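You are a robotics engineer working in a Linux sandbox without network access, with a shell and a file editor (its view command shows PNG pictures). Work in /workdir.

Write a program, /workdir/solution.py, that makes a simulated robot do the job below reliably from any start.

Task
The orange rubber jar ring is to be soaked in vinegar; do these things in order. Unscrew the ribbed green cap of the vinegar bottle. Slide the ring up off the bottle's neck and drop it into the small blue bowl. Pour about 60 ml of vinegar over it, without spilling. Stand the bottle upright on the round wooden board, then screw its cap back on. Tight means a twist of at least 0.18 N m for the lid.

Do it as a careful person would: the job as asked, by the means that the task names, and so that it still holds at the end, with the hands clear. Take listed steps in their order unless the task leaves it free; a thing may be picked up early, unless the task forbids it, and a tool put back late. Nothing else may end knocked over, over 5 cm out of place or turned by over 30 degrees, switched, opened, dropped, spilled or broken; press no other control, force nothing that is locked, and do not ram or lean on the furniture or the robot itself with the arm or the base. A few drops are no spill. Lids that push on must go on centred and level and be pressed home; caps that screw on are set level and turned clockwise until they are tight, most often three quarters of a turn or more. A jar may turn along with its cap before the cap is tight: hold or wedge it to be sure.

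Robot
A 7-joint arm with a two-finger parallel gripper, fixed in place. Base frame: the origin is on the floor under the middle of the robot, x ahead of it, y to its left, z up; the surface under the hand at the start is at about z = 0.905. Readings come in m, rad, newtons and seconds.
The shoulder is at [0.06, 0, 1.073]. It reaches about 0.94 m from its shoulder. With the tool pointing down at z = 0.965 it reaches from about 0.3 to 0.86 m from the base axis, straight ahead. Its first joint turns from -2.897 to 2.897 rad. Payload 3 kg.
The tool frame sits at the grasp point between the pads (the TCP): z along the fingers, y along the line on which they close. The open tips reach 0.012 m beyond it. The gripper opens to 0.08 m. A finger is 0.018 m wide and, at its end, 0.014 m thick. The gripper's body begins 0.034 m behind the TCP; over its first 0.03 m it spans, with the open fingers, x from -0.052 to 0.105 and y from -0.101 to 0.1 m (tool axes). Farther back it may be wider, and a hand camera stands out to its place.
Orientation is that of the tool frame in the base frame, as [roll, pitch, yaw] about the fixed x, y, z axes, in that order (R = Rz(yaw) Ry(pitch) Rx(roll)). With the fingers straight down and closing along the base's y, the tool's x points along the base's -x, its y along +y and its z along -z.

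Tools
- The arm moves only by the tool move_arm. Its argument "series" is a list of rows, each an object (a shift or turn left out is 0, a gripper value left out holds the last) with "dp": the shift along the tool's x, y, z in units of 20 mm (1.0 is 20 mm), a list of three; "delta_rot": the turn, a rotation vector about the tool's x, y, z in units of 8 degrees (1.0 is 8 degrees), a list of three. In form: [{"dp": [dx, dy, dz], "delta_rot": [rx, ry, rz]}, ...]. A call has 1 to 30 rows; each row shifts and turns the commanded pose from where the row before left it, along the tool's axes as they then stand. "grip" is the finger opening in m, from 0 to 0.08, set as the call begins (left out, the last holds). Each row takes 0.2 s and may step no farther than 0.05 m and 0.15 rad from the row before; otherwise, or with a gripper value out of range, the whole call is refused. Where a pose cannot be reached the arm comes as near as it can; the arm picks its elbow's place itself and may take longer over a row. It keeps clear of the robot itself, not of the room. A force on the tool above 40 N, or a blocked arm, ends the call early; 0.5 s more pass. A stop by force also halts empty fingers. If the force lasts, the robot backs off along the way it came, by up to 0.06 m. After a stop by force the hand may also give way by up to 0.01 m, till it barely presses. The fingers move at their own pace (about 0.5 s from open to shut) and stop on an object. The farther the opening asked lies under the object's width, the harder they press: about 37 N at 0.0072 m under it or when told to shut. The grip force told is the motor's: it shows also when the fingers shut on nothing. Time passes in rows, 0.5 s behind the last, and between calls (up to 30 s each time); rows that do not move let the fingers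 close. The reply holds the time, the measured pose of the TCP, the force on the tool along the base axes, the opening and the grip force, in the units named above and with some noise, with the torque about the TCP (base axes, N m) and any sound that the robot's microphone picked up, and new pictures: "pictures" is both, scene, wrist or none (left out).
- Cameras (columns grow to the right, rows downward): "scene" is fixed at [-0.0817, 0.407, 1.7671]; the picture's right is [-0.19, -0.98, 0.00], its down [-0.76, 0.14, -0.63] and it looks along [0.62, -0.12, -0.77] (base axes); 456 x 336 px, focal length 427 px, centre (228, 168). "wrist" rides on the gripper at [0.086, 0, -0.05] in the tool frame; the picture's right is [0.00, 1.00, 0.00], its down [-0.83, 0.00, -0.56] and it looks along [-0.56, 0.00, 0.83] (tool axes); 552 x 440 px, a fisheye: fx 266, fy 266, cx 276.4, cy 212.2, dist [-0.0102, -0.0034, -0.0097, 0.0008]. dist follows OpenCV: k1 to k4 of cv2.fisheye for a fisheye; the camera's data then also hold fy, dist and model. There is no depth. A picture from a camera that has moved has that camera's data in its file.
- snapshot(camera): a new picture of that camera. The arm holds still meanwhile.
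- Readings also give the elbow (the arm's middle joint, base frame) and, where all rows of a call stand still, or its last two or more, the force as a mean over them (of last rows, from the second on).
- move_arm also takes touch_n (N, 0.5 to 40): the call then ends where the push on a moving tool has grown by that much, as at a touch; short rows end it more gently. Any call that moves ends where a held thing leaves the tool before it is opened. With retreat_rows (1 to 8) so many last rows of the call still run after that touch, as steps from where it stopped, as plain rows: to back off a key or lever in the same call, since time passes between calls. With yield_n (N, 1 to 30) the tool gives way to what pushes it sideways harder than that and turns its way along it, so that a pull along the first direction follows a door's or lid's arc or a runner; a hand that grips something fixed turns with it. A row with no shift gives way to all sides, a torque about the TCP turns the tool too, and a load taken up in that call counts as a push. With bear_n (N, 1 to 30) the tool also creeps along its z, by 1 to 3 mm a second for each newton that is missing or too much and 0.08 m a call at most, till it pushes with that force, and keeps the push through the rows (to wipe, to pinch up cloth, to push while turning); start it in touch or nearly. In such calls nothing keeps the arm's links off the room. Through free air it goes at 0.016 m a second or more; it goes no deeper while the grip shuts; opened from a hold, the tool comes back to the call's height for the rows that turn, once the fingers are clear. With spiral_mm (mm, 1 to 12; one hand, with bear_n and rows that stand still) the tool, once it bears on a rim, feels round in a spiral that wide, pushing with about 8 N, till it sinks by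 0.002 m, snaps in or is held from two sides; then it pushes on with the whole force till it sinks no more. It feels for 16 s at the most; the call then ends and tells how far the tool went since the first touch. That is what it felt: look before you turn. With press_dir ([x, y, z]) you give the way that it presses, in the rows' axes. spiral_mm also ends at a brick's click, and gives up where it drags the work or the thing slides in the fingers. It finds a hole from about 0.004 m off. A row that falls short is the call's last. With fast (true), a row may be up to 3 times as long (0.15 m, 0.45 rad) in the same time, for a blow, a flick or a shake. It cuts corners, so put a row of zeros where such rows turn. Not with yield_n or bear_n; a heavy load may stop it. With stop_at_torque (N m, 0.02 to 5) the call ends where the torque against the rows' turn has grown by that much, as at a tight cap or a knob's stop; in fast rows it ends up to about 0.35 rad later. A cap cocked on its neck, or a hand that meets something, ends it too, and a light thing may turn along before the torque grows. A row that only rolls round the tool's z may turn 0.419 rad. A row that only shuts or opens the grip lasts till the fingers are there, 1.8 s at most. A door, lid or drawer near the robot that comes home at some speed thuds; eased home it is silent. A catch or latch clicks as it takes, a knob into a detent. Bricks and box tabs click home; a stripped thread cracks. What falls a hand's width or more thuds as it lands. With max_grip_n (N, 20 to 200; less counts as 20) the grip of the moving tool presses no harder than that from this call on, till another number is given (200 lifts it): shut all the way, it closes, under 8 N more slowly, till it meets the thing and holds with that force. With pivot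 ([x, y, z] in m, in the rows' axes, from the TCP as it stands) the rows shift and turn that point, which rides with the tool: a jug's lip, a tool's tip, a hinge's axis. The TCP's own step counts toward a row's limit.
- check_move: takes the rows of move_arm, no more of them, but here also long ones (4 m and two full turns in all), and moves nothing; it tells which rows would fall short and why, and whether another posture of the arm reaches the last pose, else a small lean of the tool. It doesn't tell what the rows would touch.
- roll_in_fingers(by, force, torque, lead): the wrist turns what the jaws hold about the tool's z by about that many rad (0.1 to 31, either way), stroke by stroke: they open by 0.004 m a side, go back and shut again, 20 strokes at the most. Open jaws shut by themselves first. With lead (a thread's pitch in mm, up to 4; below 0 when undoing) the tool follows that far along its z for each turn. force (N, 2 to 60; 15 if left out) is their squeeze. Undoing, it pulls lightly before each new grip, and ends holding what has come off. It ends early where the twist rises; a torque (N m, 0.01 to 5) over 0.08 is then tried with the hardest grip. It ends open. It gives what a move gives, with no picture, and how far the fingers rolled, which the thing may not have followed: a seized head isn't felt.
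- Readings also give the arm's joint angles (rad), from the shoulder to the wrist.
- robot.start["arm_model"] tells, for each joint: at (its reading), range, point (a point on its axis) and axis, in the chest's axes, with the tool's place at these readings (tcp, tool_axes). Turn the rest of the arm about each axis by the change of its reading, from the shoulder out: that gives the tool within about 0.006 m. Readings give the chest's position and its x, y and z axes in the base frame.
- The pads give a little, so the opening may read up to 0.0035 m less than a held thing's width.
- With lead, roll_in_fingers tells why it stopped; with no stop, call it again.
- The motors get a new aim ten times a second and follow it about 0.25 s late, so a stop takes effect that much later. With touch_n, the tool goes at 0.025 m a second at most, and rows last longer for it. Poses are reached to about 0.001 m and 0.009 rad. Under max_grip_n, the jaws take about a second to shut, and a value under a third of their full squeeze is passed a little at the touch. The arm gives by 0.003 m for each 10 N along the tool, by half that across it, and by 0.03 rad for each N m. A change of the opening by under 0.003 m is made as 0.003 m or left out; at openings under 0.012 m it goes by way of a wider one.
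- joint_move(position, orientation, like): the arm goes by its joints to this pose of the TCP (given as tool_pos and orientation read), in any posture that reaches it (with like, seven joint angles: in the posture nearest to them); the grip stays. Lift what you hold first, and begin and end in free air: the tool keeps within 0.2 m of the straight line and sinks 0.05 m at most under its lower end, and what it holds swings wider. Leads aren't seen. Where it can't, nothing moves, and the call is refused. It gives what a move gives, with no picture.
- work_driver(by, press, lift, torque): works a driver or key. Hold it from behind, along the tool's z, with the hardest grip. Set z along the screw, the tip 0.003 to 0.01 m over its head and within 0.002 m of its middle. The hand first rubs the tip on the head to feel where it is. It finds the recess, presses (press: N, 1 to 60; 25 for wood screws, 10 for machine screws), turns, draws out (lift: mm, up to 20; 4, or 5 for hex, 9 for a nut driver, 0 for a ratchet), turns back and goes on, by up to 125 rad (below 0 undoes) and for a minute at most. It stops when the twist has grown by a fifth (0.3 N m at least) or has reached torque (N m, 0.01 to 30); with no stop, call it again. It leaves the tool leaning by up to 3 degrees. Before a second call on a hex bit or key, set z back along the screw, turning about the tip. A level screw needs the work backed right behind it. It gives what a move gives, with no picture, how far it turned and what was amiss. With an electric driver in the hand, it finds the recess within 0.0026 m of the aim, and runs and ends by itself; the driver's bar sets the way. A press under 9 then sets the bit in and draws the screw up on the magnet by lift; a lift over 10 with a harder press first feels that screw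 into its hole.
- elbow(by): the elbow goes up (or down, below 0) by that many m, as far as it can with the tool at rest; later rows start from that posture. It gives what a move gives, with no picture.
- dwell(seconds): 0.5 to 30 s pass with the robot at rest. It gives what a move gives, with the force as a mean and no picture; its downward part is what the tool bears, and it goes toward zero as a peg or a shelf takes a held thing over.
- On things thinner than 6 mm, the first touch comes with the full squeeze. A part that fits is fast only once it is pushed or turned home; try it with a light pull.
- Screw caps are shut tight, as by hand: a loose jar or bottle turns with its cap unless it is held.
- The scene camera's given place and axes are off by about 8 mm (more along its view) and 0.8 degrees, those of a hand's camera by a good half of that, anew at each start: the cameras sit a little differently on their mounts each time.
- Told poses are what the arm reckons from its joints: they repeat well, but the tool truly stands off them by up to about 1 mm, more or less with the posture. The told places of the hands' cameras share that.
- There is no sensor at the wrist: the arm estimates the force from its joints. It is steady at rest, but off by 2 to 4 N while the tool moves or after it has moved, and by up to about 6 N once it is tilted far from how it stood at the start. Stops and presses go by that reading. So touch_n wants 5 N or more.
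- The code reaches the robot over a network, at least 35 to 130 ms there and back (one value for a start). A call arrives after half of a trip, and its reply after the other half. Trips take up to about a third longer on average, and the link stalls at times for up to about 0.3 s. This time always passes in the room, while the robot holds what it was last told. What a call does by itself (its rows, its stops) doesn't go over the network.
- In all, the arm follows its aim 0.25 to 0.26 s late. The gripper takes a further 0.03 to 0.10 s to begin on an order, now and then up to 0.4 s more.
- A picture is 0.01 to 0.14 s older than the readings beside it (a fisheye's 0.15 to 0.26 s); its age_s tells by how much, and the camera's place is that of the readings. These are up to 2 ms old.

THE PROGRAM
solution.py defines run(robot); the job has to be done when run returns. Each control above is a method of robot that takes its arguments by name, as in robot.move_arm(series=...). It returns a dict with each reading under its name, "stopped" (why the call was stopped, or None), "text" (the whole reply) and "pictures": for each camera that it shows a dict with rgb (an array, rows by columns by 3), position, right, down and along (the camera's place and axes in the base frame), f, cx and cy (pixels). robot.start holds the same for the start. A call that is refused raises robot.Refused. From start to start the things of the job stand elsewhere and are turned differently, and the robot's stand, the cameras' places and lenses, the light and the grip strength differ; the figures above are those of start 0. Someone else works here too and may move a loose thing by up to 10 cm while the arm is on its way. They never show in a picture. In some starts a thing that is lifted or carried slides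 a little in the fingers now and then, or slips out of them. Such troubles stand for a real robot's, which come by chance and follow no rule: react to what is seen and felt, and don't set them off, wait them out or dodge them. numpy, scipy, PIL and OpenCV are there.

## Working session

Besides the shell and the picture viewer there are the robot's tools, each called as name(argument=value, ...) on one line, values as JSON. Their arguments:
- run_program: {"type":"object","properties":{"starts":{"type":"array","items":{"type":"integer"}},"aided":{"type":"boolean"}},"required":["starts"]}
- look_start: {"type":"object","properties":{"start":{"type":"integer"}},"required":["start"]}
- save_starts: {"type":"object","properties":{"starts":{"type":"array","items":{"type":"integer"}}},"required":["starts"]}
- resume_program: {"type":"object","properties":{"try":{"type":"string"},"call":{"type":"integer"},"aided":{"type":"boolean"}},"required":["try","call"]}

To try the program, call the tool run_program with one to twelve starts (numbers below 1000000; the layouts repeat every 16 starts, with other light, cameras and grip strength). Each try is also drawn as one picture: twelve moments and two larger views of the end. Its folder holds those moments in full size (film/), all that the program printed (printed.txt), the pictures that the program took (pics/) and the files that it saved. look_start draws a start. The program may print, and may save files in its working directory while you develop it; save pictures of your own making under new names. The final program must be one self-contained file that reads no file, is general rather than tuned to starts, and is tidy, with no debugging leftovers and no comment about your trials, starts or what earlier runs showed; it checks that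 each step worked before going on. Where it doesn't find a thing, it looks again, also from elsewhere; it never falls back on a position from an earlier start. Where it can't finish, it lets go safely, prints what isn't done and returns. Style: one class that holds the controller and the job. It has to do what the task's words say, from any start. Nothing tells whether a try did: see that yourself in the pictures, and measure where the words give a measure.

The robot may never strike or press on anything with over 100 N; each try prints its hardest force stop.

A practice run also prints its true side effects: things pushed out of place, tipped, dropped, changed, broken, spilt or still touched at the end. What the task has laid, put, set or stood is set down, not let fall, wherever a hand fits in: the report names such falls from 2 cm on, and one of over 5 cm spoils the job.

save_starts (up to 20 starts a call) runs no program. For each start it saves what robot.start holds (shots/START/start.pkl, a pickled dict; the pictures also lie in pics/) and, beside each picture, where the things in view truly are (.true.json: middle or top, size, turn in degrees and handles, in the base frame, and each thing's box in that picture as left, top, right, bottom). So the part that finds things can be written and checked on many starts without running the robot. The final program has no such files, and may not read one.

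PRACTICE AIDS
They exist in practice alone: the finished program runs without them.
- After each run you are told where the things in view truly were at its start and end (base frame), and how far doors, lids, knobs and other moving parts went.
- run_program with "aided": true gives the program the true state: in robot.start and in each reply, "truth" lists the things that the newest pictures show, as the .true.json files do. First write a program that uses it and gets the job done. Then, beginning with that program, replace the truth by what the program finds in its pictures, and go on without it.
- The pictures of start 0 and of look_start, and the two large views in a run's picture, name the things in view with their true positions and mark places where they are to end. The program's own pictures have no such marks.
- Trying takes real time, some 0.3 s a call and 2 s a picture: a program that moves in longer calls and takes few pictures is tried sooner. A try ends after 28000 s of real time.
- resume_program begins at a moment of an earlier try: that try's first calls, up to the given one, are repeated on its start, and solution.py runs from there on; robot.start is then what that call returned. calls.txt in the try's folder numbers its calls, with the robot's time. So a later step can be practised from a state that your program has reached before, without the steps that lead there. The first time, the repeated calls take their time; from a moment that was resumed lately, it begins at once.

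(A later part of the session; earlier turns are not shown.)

```bash
cd /workdir; cat src/e_job.py src/f_tail.py src/z_dev.py
```

```text
    # ------------------------------------------------------------------ coming to things

    def come_to(self, name, paths_at, meant, lead=()):
        """Goes to the best of the paths at a thing and looks at it there; follows the thing if it has been moved.

        The look is taken after the path's poses named in lead. Gives the path's index and the picture.
        """
        for _ in range(4):
            place = self.place[name]
            paths = paths_at(place)
            index = self.travel(paths, meant)
            if index is None:
                raise RuntimeError(f'there is no way to get at the {name}')
            self.go(*(paths[index][k] for k in lead))
            picture = self.look()
            seen = self.see(name, picture)
            if seen and apart(self.place[name], place) < 0.015:
                return index, picture
            if lead:
                self.go(paths[index][0])
            if not seen:
                self.search(name)
        raise RuntimeError(f'the {name} does not stay where it was seen')

    def check_still(self, name):
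        """Looks once more that a thing is where it was, and gives the picture."""
        place, picture = self.place[name], self.look()
        if not self.see(name, picture) or apart(self.place[name], place) > 0.012:
            raise RuntimeError(f'the {name} is no longer where it was')
        return picture

    def side_headings(self, place, sides=(1, -1)):
        return self.bearing(place) + np.radians([side * angle for side in sides for angle in range(20, 121, 10)])

    def side_paths(self, place, height, lift, sides=(1, -1)):
        """Level ways in to the bottle's axis at this height and up again, each begun with a look from above."""
        centre = place + UP * height
        paths = []
        for heading in self.side_headings(place, sides):
            back = centre - 0.085 * way(heading)
            stations = (at(back, place[2] + 0.31), at(back, place[2] + 0.235), back, centre, centre + UP * lift / 2,
                        centre + UP * lift)
            paths.append([(p, attitude(heading, 90 * DEG)) for p in stations])
        return paths

    def come_beside(self, height, lift, sides=(1, -1)):
        """Brings the open hand level with the bottle at this height, just short of it. Gives the path's last poses."""
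        self.grip(0.08)
        index, _ = self.come_to('bottle', lambda place: self.side_paths(place, height, lift, sides), ('bottle',))
        self.go(self.side_paths(self.place['bottle'], height, lift, sides)[index][1])
        self.check_still('bottle')
        path = self.side_paths(self.place['bottle'], height, lift, sides)[index]
        self.go(path[2])
        return path[3:]

    # ------------------------------------------------------------------ the cap

    def cap_paths(self, seat, lean, sense):
        """Ways to a cap whose lower edge is at seat: a swing above it to see it from two sides, the way down, and
        a stroke about its axis, counter-clockwise for sense 1. On the table (sense 0) there is no stroke."""
        tilt, roll, stroke = lean
        centre = seat + UP * (0.012 * np.cos(tilt) + 0.009 * np.sin(tilt) + 0.0025)
        swing = sense * stroke or 70 * DEG
        paths = []
        for middle in self.bearing(seat) + np.radians(range(-40, 41, 5) if tilt and sense else range(-180, 180, 15)):
            headings = middle + swing * np.linspace(-0.5, 0.5, 9)
            rs = [attitude(heading, tilt, roll) for heading in headings]
            hovers = [(centre + 0.06 * UP - 0.05 * np.sin(tilt) * way(heading), r) for heading, r in zip(headings, rs)]
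            paths.append(hovers[::-2] + [(centre + 0.03 * UP, rs[0])] + [(centre, r) for r in rs[:9 if sense else 1]])
        return paths

    def choose_lean(self, sense):
        """The most upright way of holding the cap (tilt, roll, stroke) that the arm has room for at the bottle."""
        costs = []
        for lean in np.radians(LEANS):
            ranked = self.rate(self.cap_paths(self.place['bottle'] + UP * CAP_SEAT, lean, sense), ('bottle',))
            costs.append(ranked[0][0] if ranked else np.inf)
            if costs[-1] < 1.25:
                break
        if not np.isfinite(min(costs)):
            raise RuntimeError('the top of the bottle is out of reach')
        return np.radians(LEANS[int(np.argmin(costs))])

    def aim_at(self, name, sense):
        """Fixes the axis of the cap, or of the neck, from two sides and comes close over it. Gives the pose there."""
        def paths_at(place):
            return self.cap_paths(place + UP * (CAP_SEAT if name == 'bottle' else 0.0), self.lean, sense)

        index, picture = self.come_to(name, paths_at, (name, 'table'))
        first, first_weight = self.sight(name, picture)
        self.go(*paths_at(first)[index][1:5])
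        second, second_weight = self.sight(name, self.check_still(name))
        self.place[name] = at(np.linalg.solve(first_weight + second_weight,
                                              first_weight @ first[:2] + second_weight @ second[:2]), first[2])
        path = paths_at(self.place[name])[index]
        self.go_exactly(path[5])
        return path[6]

    def pinch_cap(self):
        if abs(self.grip(0.0) - 2 * CAP_R) > 0.004:
            raise RuntimeError('the fingers missed the cap')

    def bear(self, newtons, angle=0.0, wait=0, aside=0.0):
        """Presses straight down and turns the hand about the upright, while it moves aside by this much."""
        p, r = self.aim
        count = int(np.ceil(abs(angle) / (6 * DEG)))
        poses = [(p, r)] * wait + [(p + aside * k / count, turn(UP * angle * k / count) @ r) for k in range(1, count + 1)]
        self.follow(poses, bear_n=newtons, press_dir=(-r.T @ UP).tolist())

    def unload(self):
        """Takes the press off."""
        self.bear(2, wait=7)
        self.aim = (at(self.aim[0], self.p[2]), self.aim[1])

    def twist(self, sense, centre, enough):
        """Turns the pinched cap, stroke by stroke, until enough(angle so far, twists felt) holds.

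        The hand presses on the cap, so that the bottle's foot grips what it stands on and does not turn along.
        """
        tilt, _, stroke = self.lean
        parts = int(np.ceil(stroke / (35 * DEG)))
        twists = []
        while True:
            for part in range(parts):
                gently = sense < 0 and len(twists) * stroke / parts < 100 * DEG
                self.bear(12 if gently else 30, sense * stroke / parts, 0 if part else 4, 0.7 * at(centre - self.p, 0.0))
                twists.append(-sense * np.dot(self.reply['torque'], self.r[:, 2]) / self.r[2, 2])
                self.log('twist', len(twists) * stroke / parts / DEG, twists[-1], self.p - centre)
                if enough(len(twists) * stroke / parts, twists):
                    self.unload()
                    return
            self.unload()
            risen = min(len(twists) * stroke / parts / (300 * DEG), 1.0)
            centre = at(self.p, centre[2])
            hold = centre + UP * THREAD_RISE * (risen if sense > 0 else 1 - risen)
            self.grip(0.056)
            r, count = self.aim[1], int(np.ceil(stroke / (0.14 if tilt else 0.4)))
            self.aim = (self.p, r)
            self.go((hold, r))
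            self.follow([(hold, turn(-sense * UP * stroke * k / count) @ r) for k in range(1, count + 1)])
            self.go_exactly(self.aim)
            self.pinch_cap()

    def unscrew(self):
        self.grip(0.08)
        self.lean = self.choose_lean(1)
        pose = self.aim_at('bottle', 1)
        self.go_exactly(pose)
        self.pinch_cap()
        self.twist(1, pose[0], lambda angle, _: angle > 395 * DEG)
        stand, ring = self.aim, at(self.p, self.place['bottle'][2] + RING_SEAT)
        self.held = 'cap'
        self.shift(0.03 * UP, step=0.006)
        aside = 0.015 * self.r[:, 1]
        self.shift(aside)
        picture = self.look()
        stayed, came = (self.evidence('ring', picture, place, 0.004, 0.001)[0].max()
                        for place in (ring, ring + 0.027 * UP + aside))
        self.log('lift test', stayed, came)
        if came > stayed:
            self.shift(-aside)
            self.go((stand[0] - 0.004 * UP, stand[1]), touch_n=8)
            self.held = None
            raise RuntimeError('the bottle turned with its cap')
        self.worn.remove('cap')
        self.place['bottle'] = at(ring, self.place['bottle'][2])
        self.shift(0.03 * UP - 0.04 * way(self.bearing(self.p)))

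    def park_cap(self):
        for place in self.free_places():
            paths = [path[4:] for path in self.cap_paths(place, self.lean, 0)]
            index = self.travel(paths, ('table',))
            if index is not None:
                break
        else:
            raise RuntimeError('there is no free place for the cap')
        hover, above, (down, r) = paths[index]
        self.look()
        self.go(above, (down + 0.012 * UP, r), step=0.02)
        self.go((down - 0.012 * UP, r), touch_n=6)
        self.log('parked', self.p - down)
        self.held, self.place['cap'] = None, at(self.p, self.table)
        self.grip(0.06)
        self.go(above, hover, grip=0.08)
        if not self.see('cap', self.look()):
            self.search('cap')

    def uncap(self):
        """unscrew the cap"""
        if 'cap' in self.worn:
            self.unscrew()
        if self.held == 'cap':
            self.park_cap()

    def fetch_cap(self):
        self.grip(0.08)
        self.lean = self.choose_lean(-1)
        self.go_exactly(self.aim_at('cap', 0))
        self.pinch_cap()
        self.held = 'cap'
        self.look()
        self.shift(0.07 * UP, step=0.02)

    def recap(self):
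        """screw the cap back on"""
        if self.held != 'cap':
            self.fetch_cap()
        centre, r = self.aim_at('bottle', -1)
        self.go_exactly((centre + 0.019 * UP, r))
        self.go((centre - 0.004 * UP, r), touch_n=6)
        self.log('touched', self.p - centre)
        self.bear(10, wait=8)
        self.log('seated', self.p - centre)
        if self.p[2] > centre[2] + 0.008:
            self.unload()
            raise RuntimeError('the cap did not go over the neck')
        self.held, self.worn = None, ['cap']
        del self.place['cap']

        def tight(angle, twists):
            return angle > 395 * DEG and (np.mean(twists[-3:]) > np.mean(twists[:6]) + 0.14 or angle > 700 * DEG)

        self.twist(-1, centre, tight)
        self.place['bottle'] = at(self.p, self.place['bottle'][2])
        self.grip(0.08)
        self.shift(0.03 * UP)
        self.shift(0.04 * UP - 0.04 * way(self.bearing(self.p)))
        self.check_still('bottle')

    # ------------------------------------------------------------------ the ring

    def slide_ring_off(self):
        (centre, r), *_ = self.come_beside(RING_SEAT - 0.001, 0.13)
        self.go_exactly((centre, r))
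        if self.grip(0.039) < 0.045:
            raise RuntimeError('the fingers missed the ring')
        self.held = 'ring'
        for height, step in ((BOTTLE_H - 0.012, 0.01), (BOTTLE_H + 0.012, 0.004), (BOTTLE_H + 0.07, 0.012)):
            for _ in range(3):
                if self.go((at(centre, self.place['bottle'][2] + height), r), step=step):
                    break
            self.log('ring up')
        self.worn.remove('ring')
        self.look()

    def drop_ring(self):
        def paths_at(place):
            return [[(at(place + back * way(heading), self.table + height), attitude(heading, 45 * DEG))
                     for back, height in ((-0.03, 0.22), (0.0, 0.15), (0.008, 0.085))]
                    for heading in np.radians(range(-180, 180, 15))]

        index, _ = self.come_to('bowl', paths_at, ('bowl',))
        hover, above, low = paths_at(self.place['bowl'])[index]
        self.go(above, low, step=0.025)
        self.held = None
        self.grip(0.07)
        self.go(above, hover, grip=0.08)
        picture = self.check_still('bowl')
        self.log('ring dropped')

    def move_ring(self):
        """slide the ring off the neck and drop it into the bowl"""
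        if 'ring' in self.worn:
            self.slide_ring_off()
        self.drop_ring()

    # ------------------------------------------------------------------ the bottle

    def peek(self, place, heading, sense):
        """Two poses beside a place: the held bottle upright, and tipped so that the camera sees past it."""
        hand = at(place + 0.132 * sense * way(heading + 90 * DEG) - 0.11 * way(heading), self.table + 0.2)
        return [(hand, attitude(heading, 90 * DEG, sense * tip * DEG)) for tip in (0, 30)]

    def pour_paths(self, place):
        """Rolls that tip the held bottle's mouth over the bowl, in either sense and from every side."""
        paths = []
        for sense, heading in itertools.product((1, -1), self.side_headings(place)):
            hand = at(place + 0.132 * sense * way(heading + 90 * DEG) - GRASP_BACK * way(heading), self.table + 0.125)
            paths.append(self.peek(place, heading, sense) + [
                (hand + UP * rise, attitude(heading, 90 * DEG, sense * tip * DEG))
                for tip, rise in ((35, 0.04), (60, 0.0), (80, 0.0), (98, 0.0))])
        return paths

    def stand_paths(self, place):
        """Ways to set the held bottle down on the board and draw the hand away."""
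        paths = []
        for sense, heading in itertools.product((1, -1), self.side_headings(place)):
            hand = place + UP * (BOARD_H + GRASP_H) - GRASP_BACK * way(heading)
            back = hand - 0.085 * way(heading)
            paths.append(self.peek(place, heading, sense) + [
                (p, attitude(heading, 90 * DEG)) for p in (hand + 0.07 * UP, hand, back, back + 0.19 * UP)])
        return paths

    def grasp_side(self):
        """The side (1 or -1) from which the hand holds the bottle best all the way: taking, pouring and standing."""
        costs = {1: 0.0, -1: 0.0}
        for paths, meant, self.held in ((self.pour_paths(self.place['bowl']), ('bowl',), 'bottle'),
                                        (self.stand_paths(self.place['board']), ('board', 'table'), 'bottle'),
                                        (self.side_paths(self.place['bottle'], GRASP_H, 0.08), ('bottle',), None)):
            ranked = self.rate(paths, meant)
            for side in costs:
                costs[side] += min([cost for cost, _, q, _ in ranked if side * q[4] > 0.5], default=100.0)
        self.log('sides', costs)
        return min(costs, key=costs.get)

    def take_bottle(self):
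        (centre, r), *_ = self.come_beside(GRASP_H, 0.08, (self.grasp_side(),))
        self.go_exactly((centre - GRASP_BACK * r[:, 2], r))
        if abs(self.grip(0.0) - 2 * BOTTLE_R) > 0.005:
            raise RuntimeError('the fingers missed the bottle')
        self.held = 'bottle'
        self.look()
        self.shift(0.08 * UP, step=0.016)
        self.look()

    def weigh(self):
        """The time, and the upward force on the hand in ml of vinegar."""
        reply = self.note(self.robot.dwell(seconds=0.5))
        return reply['clock'], reply['mean force'][2] / NEWTON_PER_ML

    def let_flow(self, hand, r_at, amount):
        """Tips the bottle on by small steps until about this many ml have left it, and gives how many did.

        The force reading shifts with every move, so only its change while the arm rests tells the flow.
        """
        flowed, rate, since = 0.0, 0.0, None
        while self.tip < 97 * DEG:
            self.go((hand, r_at(self.tip)))
            clock, weight = self.weigh()
            while True:
                last_clock, last_weight = clock, weight
                clock, weight = self.weigh()
                new = (weight - last_weight) / (clock - last_clock)
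                self.log('pour', self.tip / DEG, weight, new, flowed)
                if not -4 < new < rate + 16:
                    continue
                new = new if new > 2.5 or flowed else 0.0
                gap = last_clock - (since or last_clock - 1.0)
                flowed += new * (clock - last_clock) + gap * (0.35 * rate + 0.65 * new)
                rate, since = max(new, 0.0), clock
                if flowed + 1.5 * rate > amount:
                    return flowed + 0.8 * rate
                if rate < 3.5:
                    break
            self.tip += (1.0 if flowed or self.poured else 2.0) * DEG
        return flowed

    def pour(self):
        """pour 60 ml of vinegar over the ring"""
        if self.held != 'bottle':
            self.take_bottle()
        index, picture = self.come_to('bowl', self.pour_paths, ('bowl',), lead=(1,))
        upright, peek, near, (hand, r), further, _ = self.pour_paths(self.place['bowl'])[index]
        sense = np.sign(unturn(r.T @ further[1])[2])
        while self.poured < WANTED_ML - 5:
            self.go(near, (hand, r), step=0.03)
            self.look()
            self.poured += self.let_flow(hand, lambda tip: r @ turn([0, 0, sense * (tip - 60 * DEG)]), 15)
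            self.go((hand, r))
            self.look()
            self.go(near, peek, step=0.03)
            self.check_still('bowl')
            self.log('poured', self.poured)
        self.go(upright)

    def stand_bottle(self):
        """stand the bottle on the board"""
        if self.held != 'bottle':
            self.take_bottle()
        index, _ = self.come_to('board', self.stand_paths, ('board', 'table'), lead=(1,))
        upright, _, above, (down, r), back, up = self.stand_paths(self.place['board'])[index]
        self.go(upright, above)
        self.go((down + 0.02 * UP, r), step=0.02)
        if self.go((down - 0.008 * UP, r), touch_n=8):
            raise RuntimeError('the bottle did not meet the board')
        self.log('stood', self.p - down)
        self.held, self.place['bottle'] = None, self.place['board'] + UP * BOARD_H
        self.grip(self.width + 0.007)
        self.grip(0.08)
        self.go(back, step=0.02)
        self.go(up)
        picture = self.check_still('bottle')
        self.see('board', picture)

    # ------------------------------------------------------------------ the job

    def work(self):
        self.survey()
        self.uncap()
        self.move_ring()
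        self.pour()
        self.stand_bottle()
        self.recap()

def run(robot):
    Job(robot).work()


import pickle, time as _time, traceback
np.set_printoptions(precision=4, suppress=True, linewidth=220)
KEY = {'bottle': 'condiment bottle', 'bowl': 'small bowl', 'board': 'round cheese board', 'cap': 'lid', 'ring': 'rubber jar seal'}


class Spy:
    def __init__(s, robot):
        s.r, s.start, s.truth, s.calls, s.notes = robot, robot.start, {}, [('start', {}, robot.start)], []
        s.take(robot.start)

    def take(s, o):
        for t in o.get('truth') or []:
            old = s.truth.get(t['name'])
            if old and t['name'] in (KEY['bowl'], KEY['board']) and apart(old['centre'], t['centre']) > 0.004:
                print('   [%d] !!MOVED %s %s -> %s' % (len(s.calls) - 1, t['name'], old['centre'], t['centre']))
            s.truth[t['name']] = t

    def __getattr__(s, name):
        if name == 'Refused':
            return s.r.Refused
        def call(**kw):
            o = getattr(s.r, name)(**kw)
            s.calls.append((name, kw, o)); s.take(o)
            extra = [l for l in o['text'].split('\n') if not l.startswith(('clock', 'tool_pos', 'orientation', 'ft_force', 'torque', 'grip_width', 'grasp_force', 'joint', 'elbow', 'chest', 'stops so far', 'mean force', 'truth', 'picture'))]
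            extra = [l[:260] for l in extra if l.strip() and '.png' not in l and l != 'taken']
            if extra: print('   [%d] %s %s' % (len(s.calls) - 1, name, ' | '.join(extra)))
            return o
        return call


def _log(self, tag, *more):
    o = self.reply
    T = self.robot.truth
    seen = {t['name'] for t in self.robot.calls[-1][2].get('truth') or []}
    tr = ' '.join('%s%s y%d t%d' % (n[:3], T[n]['centre'], T[n]['yaw'], T[n]['tilt']) for n in ('condiment bottle', 'lid', 'rubber jar seal') if n in seen)
    more = [round(float(m), 3) if isinstance(m, (float, np.floating)) else m for m in more]
    print('[%d] %.1fs %s' % (len(self.robot.calls) - 1, o['clock'], tag), *more, '| p', self.p, 'F', o['ft_force'], 'w', o['grip_width'], o['grasp_force'], tr, flush=True)


Job.log = _log


def _err(self, name, place):
    t = self.robot.truth.get(KEY[name])
    return ((np.array(place[:2]) - t['centre'][:2]) * 1000).round(1) if t else None


def _wrap(name):
    inner = getattr(Job, name)
    def outer(self, *a, **k):
        self.log('>> ' + name, self.q.round(2), *[x for x in a if isinstance(x, str)])
        try:
            return inner(self, *a, **k)
        except Exception as e:
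            if not getattr(e, 'told', 0): self.log('!!RAISED', name, repr(e)); e.told = 1
            raise
    setattr(Job, name, outer)


for _n in STEPS:
    if hasattr(Job, _n): _wrap(_n)

_spot, _sight, _aim_at, _look, _lean = Job.spot, Job.sight, Job.aim_at, Job.look, Job.choose_lean
def spot(self, name, pictures, middle, reach):
    place, score = _spot(self, name, pictures, middle, reach)
    print('   [%d] spot %s n%d reach %.3f score %.2f err %s' % (len(self.robot.calls) - 1, name, len(pictures), reach, score, _err(self, name, place)), place)
    if ASSIST and len(pictures) == 1 and 'hand' in pictures[0] and reach == 0.13 and (score < 1 or np.abs(_err(self, name, place)).max() > 6):
        print('   !!ASSIST'); return at(self.robot.truth[KEY[name]]['centre'], middle[2]), 2
    return place, score
def sight(self, name, picture):
    out = _sight(self, name, picture); print('   sight', name, _err(self, name, out[0])); return out
def aim_at(self, name, sense):
    out = _aim_at(self, name, sense); print('   aimed', name, _err(self, name, self.place[name])); return out
def look(self):
    import sys
    out = _look(self)
    self.robot.notes.append(dict(call=len(self.robot.calls) - 1, by=[sys._getframe(k).f_code.co_name for k in (1, 2, 3)], mount=self.mount.copy(), table=self.table, place=dict(self.place), worn=list(self.worn), held=self.held, wood=dict(self.wood), poured=self.poured))
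    return out
def choose_lean(self, sense):
    out = _lean(self, sense); print('   lean', np.degrees(out)); return out
Job.spot, Job.sight, Job.aim_at, Job.look, Job.choose_lean = spot, sight, aim_at, look, choose_lean
_run = run


def run(robot):
    spy = Spy(robot)
    try:
        _run(spy)
    except Exception:
        traceback.print_exc()
    finally:
        pickle.dump(spy.calls, open('calls.pkl', 'wb')); pickle.dump(spy.notes, open('notes.pkl', 'wb'))
        print('cpu %.0f' % _time.process_time() + ' ' * 1900 + '.')
```

```bash
cd /workdir; cat dev/vis.py dev/data.py dev/show.sh dev/mont.py; ls runs | tail -30; ls runs/016_start38; cat dev/fake.py
```

```text
"""Loads the sources for offline vision work."""
import sys,glob; sys.path.insert(0,'/workdir/dev')
from data import *
from mont import mont
import kin
src=''.join(open(f).read() for f in ['/workdir/src/a_head.py','/workdir/src/b_motion.py','/workdir/src/c_plan.py']+sorted(glob.glob('/workdir/src/d[0-9]_*.py')))
exec(compile(src,'src','exec'),globals())
open('/tmp/src.py','w').write(src)
np.set_printoptions(precision=4,suppress=True,linewidth=200)
class R0:
    def __init__(s,start): s.start=start
def job(run):
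    C=calls(run); j=Job(R0(C[0][2])); out=[]
    for i,cam,p,t,last in pics(run):
        j.note(last)
        out.append((i,cam,j.tagged(p) if cam=='wrist' else p,t))
    return j,out
import pickle, numpy as np, glob
def calls(run): return pickle.load(open(f'/workdir/runs/{run}/calls.pkl','rb'))
def pics(run):
    """(call index, picture, truth dict, last readings)"""
    out=[]; last=None
    for i,(n,kw,o) in enumerate(calls(run)):
        if 'tool_pos' in o: last=o
        for cam,p in (o.get('pictures') or {}).items():
            out.append((i,cam,p,{t['name']:t for t in o.get('truth') or []},last))
    return out
#!/bin/bash
# show.sh run-dir [grep pattern] [width]
sed -E -e 's/([0-9]\.[0-9]{3})[0-9]{3,}/\1/g' -e 's/ +/ /g' /workdir/runs/$1/printed.txt | grep -E "${2:-.}" | cut -c1-${3:-260}
import sys,cv2,numpy as np
def mont(files,out,cols=3,scale=1.0,crop=None):
    ims=[]
    for f in files:
        im=cv2.imread(f) if isinstance(f,str) else f
        if crop: im=im[crop[1]:crop[3],crop[0]:crop[2]]
        im=cv2.resize(im,None,fx=scale,fy=scale,interpolation=cv2.INTER_CUBIC if scale>1 else cv2.INTER_AREA)
        if isinstance(f,str): cv2.putText(im,'/'.join(f.split('/')[-3::2]).replace('.png',''),(3,14),0,0.45,(0,255,255),1)
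        ims.append(im)
    h=max(i.shape[0] for i in ims); w=max(i.shape[1] for i in ims)
    M=np.zeros((h*((len(ims)+cols-1)//cols),w*cols,3),np.uint8)
    for k,i in enumerate(ims): M[k//cols*h:k//cols*h+i.shape[0],k%cols*w:k%cols*w+i.shape[1]]=i
    cv2.imwrite(out,M)
if __name__=='__main__':
    a=sys.argv; crop=None if a[4]=='-' else list(map(int,a[4].split(',')))
    mont(a[5:],a[1],int(a[2]),float(a[3]),crop)
013_start1
013_start10
013_start12
013_start3
013_start4
013_start7
014_start1
014_start10
014_start12
014_start3
014_start4
014_start7
015_start16
015_start18
015_start19
015_start21
015_start22
015_start23
015_start24
015_start25
015_start26
015_start27
015_start29
015_start31
016_start32
016_start34
016_start35
016_start38
016_start39
016_start46
calls.pkl
calls.txt
film
film.png
notes.pkl
pics
printed.txt
solution.py
"""Kinematic stand-in for the robot, to check plans offline. usage: fake.py [-v] [-s seed] layouts"""
import sys,copy,time,pickle; sys.path.insert(0,'/workdir/dev')
from kin import load,truth
import numpy as np
src=''.join(open('/workdir/src/'+f).read() for f in 'a_head.py b_motion.py c_plan.py d1_camera.py d2_things.py d3_find.py e_job.py'.split())
open('/tmp/fsrc.py','w').write(src); exec(compile(src,'/tmp/fsrc.py','exec'),globals())
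np.set_printoptions(precision=3,suppress=True,linewidth=200)
WORLD=pickle.load(open('/workdir/dev/world.pkl','rb'))
KEY = {'bottle': 'condiment bottle', 'bowl': 'small bowl', 'board': 'round cheese board'}
class Fake:
    class Refused(Exception): pass
    def __init__(s,n):
        s.start=load(n); s.k=Job(s); s.q=s.k.q.copy(); s.p,s.R=s.k.p,s.k.r; s.t=0; s.w=0.08; s.job=None; s.fz=0; s.worst=1
    def reply(s,stop=None,text=''):
        d=dict(s.start); d.update(stopped=stop,text=text,clock=round(s.t,1),tool_pos=s.p.tolist(),orientation=roll_pitch_yaw(s.R),ft_force=[0,0,0],torque=[0,0,0],grip_width=s.w,grasp_force=2); d['joint angles']=s.q.tolist(); d['mean force']=[0,0,s.fz]
        return d
    def tall(s):
        j=s.job
        if j.tall is not None:
            keep,j.place=j.place,{}; tb,j.table=j.table,0; s.worst=min(s.worst,j.clearance(s.q[None])[0]); j.place,j.table=keep,tb
    def move_arm(s,series,grip=None,**kw):
        text='';stop=None
        if grip is not None:
            if grip==0: grip=0.031 if abs(s.R[2,2])>0.3 else 0.0635
            if grip==0.039: grip=0.055
            s.w=grip
        for r in series:
            dp=np.array(r['dp'])*0.02; w=np.array(r['delta_rot'])*8*DEG
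            assert np.linalg.norm(dp)<=0.0501 and (np.linalg.norm(w)<=0.15 or (np.linalg.norm(w[:2])<1e-6 and abs(w[2])<=0.419 and np.linalg.norm(dp)<1e-9)),(dp,w)
            if 'touch_n' in kw: dp*=0.75; stop='changed by as much as was asked'
            s.p=s.p+s.R@dp; s.R=s.R@turn(w); q,e,_=s.k.solve(s.q[None],s.p[None],s.R[None],6); s.q=q[0]; s.t+=0.2
            if e[0]>2e-3: text='out of reach %s %s'%(e,s.q)
        s.t+=0.55; s.tall()
        return s.reply(stop,text)
    def joint_move(s,position,orientation,like):
        s.t+=1.5+1.6*np.abs(np.array(like)-s.q).max(); s.q=np.array(like); s.p=np.array(position); s.R=Rotation.from_euler('xyz',orientation).as_matrix()
        if V: print('      jump',s.p,s.q.round(2))
        s.tall()
        return s.reply()
    def snapshot(s,camera): return s.reply()
    def dwell(s,seconds):
        s.t+=seconds+0.55
        if s.R[2,0]<0.17: s.fz+=0.06
        return s.reply()
class Blind(Job):
    def log(s,*a):
        if V and a[0] not in('twist','pour'): print('  ',*a)
    def survey(s):
        T=truth(s.n); s.place={k:at(T[v]['centre'],s.table) for k,v in KEY.items()}
        tall,s.bare=WORLD.get(s.n) or (None,np.array([a*s.place['bottle']+b*s.place['bowl']+(1-a-b)*s.place['board']+o*way(h) for a in(.2,.4) for b in(.2,.4) for o in(.05,.1) for h in range(6)]))
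        if SEED:
            rng=np.random.default_rng(SEED*100+s.n); name=list(KEY)[SEED%3]
            for _ in range(100):
                new=s.place[name]+rng.uniform(0.06,0.1)*way(rng.uniform(0,7))
                if min(apart(new,p) for k,p in s.place.items() if k!=name)>0.14 and apart(new,s.shoulder)<0.85: break
            s.place[name]=new
        s.tall=None if tall is None else cKDTree(tall)
        b=s.bearing(np.mean(list(s.place.values()),0)); s.overlook(b,[(0,90),(0,0),(0,-90)]+[(30,x) for x in range(-80,101,36)]); s.robot.worst=1
    def see(s,name,picture): return True
    def sight(s,name,picture): return s.place[name],np.eye(2)
    def evidence(s,*a): return np.ones((2,3,3))
    def volume(s,*a): return None
    def ring_in_bowl(s,*a): return True
    def bottle_came_along(s,*a): return False
    def check_hold(s,*a): pass
    def look(s): s.follow([s.aim]*2)
args=sys.argv[1:]; V='-v' in args; args=[a for a in args if a!='-v']; SEED=0
if args[:1]==['-s']: SEED=int(args[1]); args=args[2:]
if __name__=='__main__':
    for n in (map(int,args) if args else range(16)):
        f=Fake(n); j=Blind(f); j.n=n; f.job=j; t0=time.time(); leans=[]
        def cl(sense,inner=j.choose_lean): o=inner(sense); leans.append(np.degrees(o).round()); return o
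        j.choose_lean=cl
        try:
            j.survey()
            for step in (j.uncap,j.move_ring,j.pour,j.stand_bottle,j.recap): step()
            print(n,'ok',round(f.t),'cpu',round(time.time()-t0,1),*leans,'tall %.3f'%f.worst,flush=True)
        except RuntimeError as e: print(n,'FAIL',e,round(f.t),{k:(round(apart(p,j.shoulder),2),round(np.degrees(j.bearing(p)))) for k,p in j.place.items()},flush=True)
```

```bash
cd /workdir; grep -v ' pour [0-9]' runs/016_start38/printed.txt | cut -c1-260
```

```text
[0] 0.0s >> survey [ 0.28 -0.35  0.09  1.66  0.03  1.84  0.37] | p [0.4346 0.1566 1.3708] F [0.0, 0.0, 0.0] w 0.08 0.0 con[0.491, 0.613, 1.021] y8 t0 rub[0.491, 0.613, 1.077] y8 t0
   [0] spot bottle n1 reach 0.600 score 1.44 err [4.7 5. ] [0.4957 0.618  0.905 ]
   [0] spot bowl n1 reach 0.600 score 1.67 err [1.  6.2] [0.474  0.4142 0.905 ]
   [0] spot board n1 reach 0.600 score 2.48 err [-0.7  2.5] [0.7693 0.3625 0.905 ]
   [18] spot bottle n9 reach 0.550 score 1.69 err [-0.2 -1.5] [0.4908 0.6115 0.9043]
   [18] spot bowl n9 reach 0.550 score 2.07 err [-0.8 -0.4] [0.4722 0.4076 0.9043]
   [18] spot board n9 reach 0.550 score 2.37 err [-2.  -0.2] [0.768  0.3598 0.9043]
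[18] 28.4s >> unscrew [ 0.51 -0.03  0.02  1.64  0.49  1.72 -1.92] | p [0.447  0.3467 1.265 ] F [1.7, 1.4, 1.3] w 0.08 0.1 con[0.491, 0.613, 1.021] y8 t0 lid[0.491, 0.613, 1.132] y8 t0 rub[0.491, 0.613, 1.077] y8 t0
   lean [ 18. 180. 130.]
   [21] spot bottle n1 reach 0.015 score 1.73 err [ 0.6 -1.1] [0.4916 0.6119 0.9043]
   sight bottle [-0.3  0.9]
   [23] spot bottle n1 reach 0.015 score 1.85 err [0.2 0.3] [0.4912 0.6133 0.9043]
   sight bottle [1.2 0.3]
   aimed bottle [0.  0.5]
[28] 52.5s twist 32.5 0.1 [-0.0011  0.0005 -0.0009] | p [0.4899 0.614  1.1381] F [2.2, 1.1, 30.5] w 0.0308 34.9 con[0.49, 0.614, 1.021] y13 t0 lid[0.49, 0.614, 1.133] y41 t0 rub[0.49, 0.614, 1.078] y13 t0
[29] 54.3s twist 65.0 -0.123 [-0.001   0.0004 -0.0007] | p [0.49   0.6139 1.1383] F [2.2, 2.0, 27.8] w 0.0308 35.1 con[0.49, 0.614, 1.021] y13 t0 lid[0.49, 0.614, 1.133] y73 t0 rub[0.49, 0.614, 1.078] y13 t0
[30] 56.0s twist 97.5 -0.069 [-0.0009  0.0004 -0.0004] | p [0.4901 0.6139 1.1386] F [-1.0, 3.4, 30.7] w 0.0308 34.5 con[0.49, 0.614, 1.021] y13 t0 lid[0.49, 0.614, 1.133] y106 t0 rub[0.49, 0.614, 1.078] y13 t0
[31] 57.8s twist 130.0 0.064 [-0.0005 -0.0003  0.0003] | p [0.4905 0.6132 1.1393] F [-0.8, 3.1, 30.6] w 0.0308 34.8 con[0.49, 0.614, 1.022] y13 t0 lid[0.49, 0.613, 1.134] y138 t0 rub[0.49, 0.614, 1.078] y13 t0
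[38] 70.5s twist 162.5 0.21 [-0.0008  0.0004  0.0011] | p [0.4916 0.614  1.1401] F [1.2, 2.5, 30.1] w 0.0308 35.2 con[0.49, 0.614, 1.022] y14 t0 lid[0.49, 0.613, 1.134] y172 t0 rub[0.49, 0.614, 1.078] y14 t0
[39] 72.3s twist 195.0 0.096 [-0.001   0.0012  0.0015] | p [0.4914 0.6148 1.1405] F [1.9, 3.9, 31.2] w 0.0308 34.7 con[0.49, 0.614, 1.022] y14 t0 lid[0.49, 0.613, 1.135] y-156 t0 rub[0.49, 0.613, 1.078] y14 t0
[40] 74.0s twist 227.5 -0.015 [-0.0006  0.0005  0.0019] | p [0.4918 0.6141 1.1409] F [-0.3, 3.9, 31.4] w 0.0308 35.3 con[0.491, 0.613, 1.022] y14 t1 lid[0.491, 0.612, 1.135] y-123 t1 rub[0.491, 0.613, 1.078] y14 t1
[41] 75.8s twist 260.0 0.176 [-0.0007 -0.0008  0.0024] | p [0.4917 0.6128 1.1414] F [-2.3, 3.4, 30.3] w 0.0308 35.5 con[0.491, 0.612, 1.022] y14 t1 lid[0.493, 0.611, 1.136] y-90 t1 rub[0.492, 0.612, 1.078] y14 t1
[48] 88.0s twist 292.5 0.08 [-0.0016  0.0013  0.0028] | p [0.4922 0.6137 1.1418] F [2.4, 3.2, 30.3] w 0.0304 34.9 con[0.489, 0.613, 1.022] y15 t0 lid[0.488, 0.612, 1.136] y-57 t1 rub[0.489, 0.613, 1.078] y15 t0
[49] 89.7s twist 325.0 0.003 [-0.0008  0.0007  0.0031] | p [0.493  0.6131 1.1421] F [-0.2, 4.5, 29.1] w 0.0304 35.4 con[0.49, 0.612, 1.022] y16 t1 lid[0.49, 0.61, 1.136] y-24 t1 rub[0.49, 0.611, 1.078] y16 t1
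[50] 91.5s twist 357.5 0.092 [-0.0001 -0.0005  0.0032] | p [0.4937 0.6119 1.1422] F [0.1, 4.1, 30.4] w 0.0304 35.2 con[0.491, 0.611, 1.022] y16 t2 lid[0.493, 0.608, 1.136] y8 t1 rub[0.492, 0.609, 1.078] y16 t2
[51] 93.2s twist 390.0 0.052 [-0.0007 -0.0004  0.0032] | p [0.4931 0.612  1.1422] F [-2.0, 3.7, 32.7] w 0.0304 35.1 con[0.492, 0.611, 1.022] y17 t2 lid[0.495, 0.609, 1.136] y41 t1 rub[0.493, 0.61, 1.078] y17 t2
[59] 106.4s twist 422.5 0.178 [-0.0005 -0.0007  0.0021] | p [0.4943 0.6106 1.1411] F [0.4, -1.2, 27.9] w 0.0308 35.0 con[0.488, 0.609, 1.021] y45 t0 lid[0.488, 0.609, 1.135] y35 t0 rub[0.488, 0.609, 1.078] y45 t0
[63] 111.7s lift test 0.758 0.05 | p [0.4889 0.6253 1.1699] F [0.5, -0.2, 0.4] w 0.0308 34.9 con[0.49, 0.606, 1.021] y45 t0 lid[0.483, 0.623, 1.164] y35 t1 rub[0.49, 0.606, 1.078] y45 t0
[64] 112.7s >> park_cap [ 0.92  0.36  0.12  1.33 -0.24  1.2   0.7 ] | p [0.4665 0.5918 1.199 ] F [-0.6, 1.7, -1.3] w 0.0308 35.5 con[0.49, 0.606, 1.021] y45 t0 lid[0.461, 0.59, 1.193] y35 t1 rub[0.49, 0.606, 1.078] y45 t0
   [69] move_arm stopped in row 1: the force on the tool changed by as much as was asked; the commanded pose now lies on the row's line, as far along as the tool got
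[69] 119.1s parked [0.0002 0.     0.0004] | p [0.2852 0.6    0.9214] F [1.1, -0.6, 2.6] w 0.0308 34.9 con[0.49, 0.606, 1.021] y45 t0 lid[0.279, 0.598, 0.915] y30 t2 rub[0.49, 0.606, 1.078] y45 t0
   [72] spot cap n1 reach 0.015 score 1.59 err [3.4 1.9] [0.2824 0.5989 0.9043]
[72] 122.1s >> slide_ring_off [ 0.76  0.31  0.54  2.   -0.6   0.77  1.34] | p [0.2705 0.5945 0.9811] F [0.0, -1.4, 0.3] w 0.0796 0.1 con[0.49, 0.606, 1.021] y45 t0 lid[0.279, 0.597, 0.914] y33 t0 rub[0.49, 0.606, 1.078] y45 t0
   [75] spot bottle n1 reach 0.015 score 2.26 err [-0.1  0.2] [0.4899 0.6062 0.9043]
   [77] spot bottle n1 reach 0.015 score 2.49 err [-0.1 -0.1] [0.4899 0.6059 0.9043]
[81] 135.3s ring up | p [0.4901 0.6061 1.1251] F [2.5, 0.6, -2.3] w 0.0566 35.6 con[0.49, 0.606, 1.021] y45 t0 lid[0.279, 0.597, 0.914] y33 t0 rub[0.49, 0.606, 1.127] y45 t0
   [82] move_arm stopped in row 6: the held thing left the tool; the commanded pose is now the measured one
[83] 137.9s ring up | p [0.4898 0.6057 1.1497] F [3.2, 1.0, -0.9] w 0.0386 1.8 con[0.49, 0.606, 1.021] y45 t0 lid[0.279, 0.597, 0.914] y33 t0 rub[0.489, 0.605, 1.145] y44 t1
[84] 139.4s ring up | p [0.4899 0.6059 1.207 ] F [3.8, 1.4, -2.0] w 0.0386 2.2 con[0.49, 0.606, 1.021] y45 t0 lid[0.279, 0.597, 0.914] y33 t0 rub[0.489, 0.605, 1.202] y44 t1
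[85] 140.4s >> drop_ring [ 0.77  0.28  0.38  1.78 -2.01  1.   -1.  ] | p [0.4896 0.6057 1.2078] F [3.7, 1.6, -1.5] w 0.0386 2.1 con[0.49, 0.606, 1.021] y45 t0 lid[0.279, 0.597, 0.914] y33 t0 rub[0.489, 0.605, 1.203] y44 t1
   [88] spot bowl n1 reach 0.015 score 1.76 err [-0.8  0.3] [0.4722 0.4083 0.9043]
   [92] spot bowl n1 reach 0.015 score 1.89 err [-0.7  0. ] [0.4723 0.408  0.9043]
[92] 149.9s ring dropped | p [0.4462 0.4236 1.1248] F [-0.2, -0.5, -1.1] w 0.0796 0.1 con[0.49, 0.606, 1.021] y45 t0 lid[0.279, 0.597, 0.914] y33 t0 rub[0.466, 0.413, 0.918] y-2 t10
[92] 149.9s >> pour [ 0.75  0.04  0.31  1.98 -0.85  1.27 -1.23] | p [0.4462 0.4236 1.1248] F [-0.2, -0.5, -1.1] w 0.0796 0.1 con[0.49, 0.606, 1.021] y45 t0 lid[0.279, 0.597, 0.914] y33 t0 rub[0.466, 0.413, 0.918] y-2 t10
[92] 149.9s >> take_bottle [ 0.75  0.04  0.31  1.98 -0.85  1.27 -1.23] | p [0.4462 0.4236 1.1248] F [-0.2, -0.5, -1.1] w 0.0796 0.1 con[0.49, 0.606, 1.021] y45 t0 lid[0.279, 0.597, 0.914] y33 t0 rub[0.466, 0.413, 0.918] y-2 t10
[92] 149.9s sides {1: np.float64(101.70033704312864), -1: np.float64(4.1740158535844465)} | p [0.4462 0.4236 1.1248] F [-0.2, -0.5, -1.1] w 0.0796 0.1 con[0.49, 0.606, 1.021] y45 t0 lid[0.279, 0.597, 0.914] y33 t0 rub[0.466, 0.413, 0.918] y-2 t10
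   [95] spot bottle n1 reach 0.015 score 1.24 err [1.5 0.3] [0.4915 0.6063 0.9043]
   [97] spot bottle n1 reach 0.015 score 1.39 err [5.3 0.4] [0.4953 0.6064 0.9043]
   [107] spot bowl n1 reach 0.015 score 1.86 err [-1.7 -0.4] [0.4713 0.4076 0.9043]
   [131] spot bowl n1 reach 0.015 score 1.86 err [-1.5 -0.4] [0.4715 0.4076 0.9043]
[131] 194.6s poured 17.139 | p [0.3741 0.5486 1.1037] F [1.8, -1.0, -9.0] w 0.0644 34.8 con[0.372, 0.548, 1.105] y32 t30 lid[0.279, 0.597, 0.914] y33 t0 rub[0.466, 0.413, 0.918] y-2 t10
   [140] spot bowl n1 reach 0.015 score 1.87 err [-1.6 -0.5] [0.4714 0.4075 0.9043]
[140] 206.1s poured 42.897 | p [0.3741 0.5495 1.1044] F [2.2, 0.5, -9.3] w 0.0644 34.7 con[0.372, 0.549, 1.106] y32 t30 lid[0.279, 0.597, 0.914] y33 t0 rub[0.466, 0.413, 0.918] y-2 t10
   [155] spot bowl n1 reach 0.015 score 1.86 err [-1.8 -0.4] [0.4712 0.4076 0.9043]
[155] 223.3s poured 58.225 | p [0.3742 0.5493 1.1043] F [1.1, 0.9, -9.1] w 0.064 33.3 con[0.373, 0.549, 1.106] y34 t30 lid[0.279, 0.597, 0.914] y33 t0 rub[0.466, 0.413, 0.918] y-2 t10
[156] 224.7s >> stand_bottle [ 1.3   0.29  0.08  2.   -1.66  1.51 -0.84] | p [0.3744 0.5488 1.1043] F [2.3, 0.1, -9.7] w 0.064 33.2 con[0.373, 0.549, 1.106] y38 t0 lid[0.279, 0.597, 0.914] y33 t0 rub[0.466, 0.413, 0.918] y-2 t10
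   [160] spot board n1 reach 0.015 score 2.27 err [-2.2  0.4] [0.7678 0.3604 0.9043]
   [163] move_arm stopped in row 1: the force on the tool changed by as much as was asked; the commanded pose now lies on the row's line, as far along as the tool got
[163] 235.6s stood [-0.      0.0001  0.0009] | p [0.765  0.3617 1.0342] F [1.0, 0.5, -5.9] w 0.064 33.3 con[0.764, 0.362, 1.036] y20 t0 rub[0.466, 0.413, 0.918] y-2 t10
   [168] spot bottle n1 reach 0.015 score 1.22 err [ 1.7 -1.1] [0.7657 0.3609 0.9183]
   [168] spot board n1 reach 0.015 score 1.17 err [-0.5 -0.2] [0.7695 0.3598 0.9043]
[168] 242.4s >> recap [ 0.89  0.36 -0.13  1.63 -1.7   1.19 -1.12] | p [0.6868 0.3952 1.2217] F [0.6, 0.2, -2.1] w 0.08 0.0 con[0.764, 0.362, 1.035] y20 t0 rub[0.466, 0.413, 0.918] y-2 t10
[168] 242.4s >> fetch_cap [ 0.89  0.36 -0.13  1.63 -1.7   1.19 -1.12] | p [0.6868 0.3952 1.2217] F [0.6, 0.2, -2.1] w 0.08 0.0 con[0.764, 0.362, 1.035] y20 t0 rub[0.466, 0.413, 0.918] y-2 t10
   lean [38.  0. 80.]
   [171] spot cap n1 reach 0.015 score 1.60 err [-0.6 -0.4] [0.2784 0.5966 0.9043]
   sight cap [ 0.2 -0.2]
   [173] spot cap n1 reach 0.015 score 1.60 err [-0.7 -0.2] [0.2783 0.5968 0.9043]
   sight cap [-0.  -0.7]
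   aimed cap [-0.1 -0.7]
   [182] spot bottle n1 reach 0.015 score 1.55 err [-0.9  0.3] [0.7631 0.3623 0.9183]
   sight bottle [-0.8  0.1]
   [184] spot bottle n1 reach 0.015 score 1.55 err [-0.6  0.2] [0.7634 0.3622 0.9183]
   sight bottle [-0.4 -0. ]
   aimed bottle [-0.5 -0.1]
   [187] move_arm stopped in row 1: the force on the tool changed by as much as was asked; the commanded pose now lies on the row's line, as far along as the tool got
[187] 268.7s touched [-0.     -0.0004  0.0033] | p [0.7635 0.3615 1.1571] F [3.1, 0.9, 3.3] w 0.0308 35.3 con[0.764, 0.362, 1.035] y20 t0 lid[0.764, 0.362, 1.149] y97 t0 rub[0.466, 0.413, 0.918] y-2 t10
[188] 270.9s seated [-0.0003 -0.0005  0.0032] | p [0.7632 0.3614 1.157 ] F [2.6, 1.2, 8.8] w 0.0308 34.9 con[0.764, 0.362, 1.035] y20 t0 lid[0.763, 0.362, 1.149] y97 t0 rub[0.466, 0.413, 0.918] y-2 t10
[189] 273.2s twist 26.667 0.221 [-0.0001  0.0001  0.0029] | p [0.7634 0.362  1.1567] F [1.7, -2.4, 10.5] w 0.0308 35.3 con[0.764, 0.362, 1.035] y20 t0 lid[0.764, 0.362, 1.149] y70 t0 rub[0.466, 0.413, 0.918] y-2 t10
[190] 274.8s twist 53.333 0.196 [-0.0006  0.0004  0.0025] | p [0.7629 0.3623 1.1563] F [0.0, -1.4, 13.6] w 0.0308 34.8 con[0.763, 0.362, 1.035] y20 t0 lid[0.763, 0.362, 1.149] y44 t0 rub[0.466, 0.413, 0.918] y-2 t10
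[191] 276.4s twist 80.0 0.119 [0.0002 0.0002 0.0022] | p [0.7637 0.3621 1.156 ] F [-1.1, -1.6, 10.6] w 0.0308 35.3 con[0.764, 0.362, 1.035] y20 t0 lid[0.764, 0.362, 1.149] y18 t0 rub[0.466, 0.413, 0.918] y-2 t10
[198] 288.7s twist 106.667 -0.04 [-0.0011  0.0003  0.0022] | p [0.7631 0.3623 1.156 ] F [1.6, 0.3, 13.0] w 0.0308 34.7 con[0.764, 0.362, 1.035] y19 t0 lid[0.763, 0.362, 1.148] y-8 t0 rub[0.466, 0.413, 0.918] y-2 t10
[199] 290.3s twist 133.333 0.019 [-0.0009  0.0003  0.0015] | p [0.7633 0.3623 1.1553] F [0.6, -1.0, 28.4] w 0.0308 35.0 con[0.764, 0.362, 1.035] y19 t0 lid[0.764, 0.362, 1.148] y-35 t0 rub[0.466, 0.413, 0.918] y-2 t10
[200] 291.9s twist 160.0 0.243 [-0.0006 -0.0001  0.0011] | p [0.7636 0.3619 1.1549] F [-0.2, -3.1, 28.6] w 0.0308 34.8 con[0.764, 0.362, 1.035] y19 t0 lid[0.764, 0.362, 1.148] y-61 t0 rub[0.466, 0.413, 0.918] y-2 t10
[208] 303.5s twist 186.667 0.059 [-0.0012  0.0001  0.    ] | p [0.7637 0.3621 1.1538] F [2.9, -2.7, 28.5] w 0.0308 35.3 con[0.764, 0.362, 1.035] y19 t0 lid[0.763, 0.362, 1.147] y-88 t0 rub[0.466, 0.413, 0.918] y-2 t10
[209] 305.0s twist 213.333 0.177 [-0.001   0.0001 -0.0003] | p [0.7639 0.3621 1.1535] F [2.2, -1.6, 28.3] w 0.0308 34.7 con[0.764, 0.362, 1.035] y19 t0 lid[0.763, 0.362, 1.147] y-115 t0 rub[0.466, 0.413, 0.918] y-2 t10
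[210] 306.6s twist 240.0 0.239 [-0.0002 -0.0003 -0.0004] | p [0.7647 0.3617 1.1534] F [-0.3, -1.0, 29.5] w 0.0308 35.3 con[0.764, 0.362, 1.035] y19 t0 lid[0.764, 0.362, 1.147] y-141 t0 rub[0.466, 0.413, 0.918] y-2 t10
[217] 317.5s twist 266.667 0.235 [-0.0015  0.0005 -0.0003] | p [0.7652 0.3626 1.1535] F [2.4, -0.1, 29.0] w 0.0308 34.9 con[0.764, 0.362, 1.035] y18 t0 lid[0.764, 0.362, 1.146] y-167 t0 rub[0.466, 0.413, 0.918] y-2 t10
[218] 319.1s twist 293.333 0.533 [-0.0016  0.0013 -0.0006] | p [0.7651 0.3634 1.1532] F [1.7, -0.6, 30.1] w 0.0308 35.2 con[0.764, 0.363, 1.035] y3 t0 lid[0.764, 0.363, 1.146] y167 t0 rub[0.466, 0.413, 0.918] y-2 t10
[219] 320.6s twist 320.0 0.504 [ 0.0008 -0.001  -0.0007] | p [0.7675 0.3611 1.1531] F [-0.1, 0.0, 32.0] w 0.0308 35.4 con[0.766, 0.362, 1.035] y-23 t0 lid[0.766, 0.362, 1.146] y141 t0 rub[0.466, 0.413, 0.918] y-2 t10
[227] 332.3s twist 346.667 0.591 [-0.0014 -0.0006 -0.0013] | p [0.7674 0.3604 1.1525] F [2.1, -0.8, 29.6] w 0.0308 34.7 con[0.767, 0.36, 1.035] y-50 t0 lid[0.767, 0.36, 1.146] y114 t0 rub[0.466, 0.413, 0.918] y-2 t10
[228] 333.9s twist 373.333 0.462 [-0.0004  0.0009 -0.0015] | p [0.7684 0.3619 1.1523] F [-0.4, -0.5, 30.4] w 0.0308 35.1 con[0.768, 0.362, 1.035] y-76 t0 lid[0.768, 0.362, 1.146] y88 t0 rub[0.466, 0.413, 0.918] y-2 t10
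[229] 335.6s twist 400.0 0.19 [ 0.0001  0.0004 -0.0017] | p [0.7689 0.3614 1.1521] F [-0.4, -1.8, 31.4] w 0.0308 34.8 con[0.769, 0.362, 1.035] y-102 t0 lid[0.769, 0.362, 1.146] y62 t0 rub[0.466, 0.413, 0.918] y-2 t10
   [234] spot bottle n1 reach 0.015 score 1.60 err [-0.6  1.3] [0.7684 0.3633 0.9183]
cpu 13
.
.
.
.
.
.
.
.
.
.
.
.
.
.
.
.
.
.
.
.
.
.
.
.
.
.
.
.
.
.
.
.
.
.
.
.
.
.
.
.
.
.
.
.
.
```

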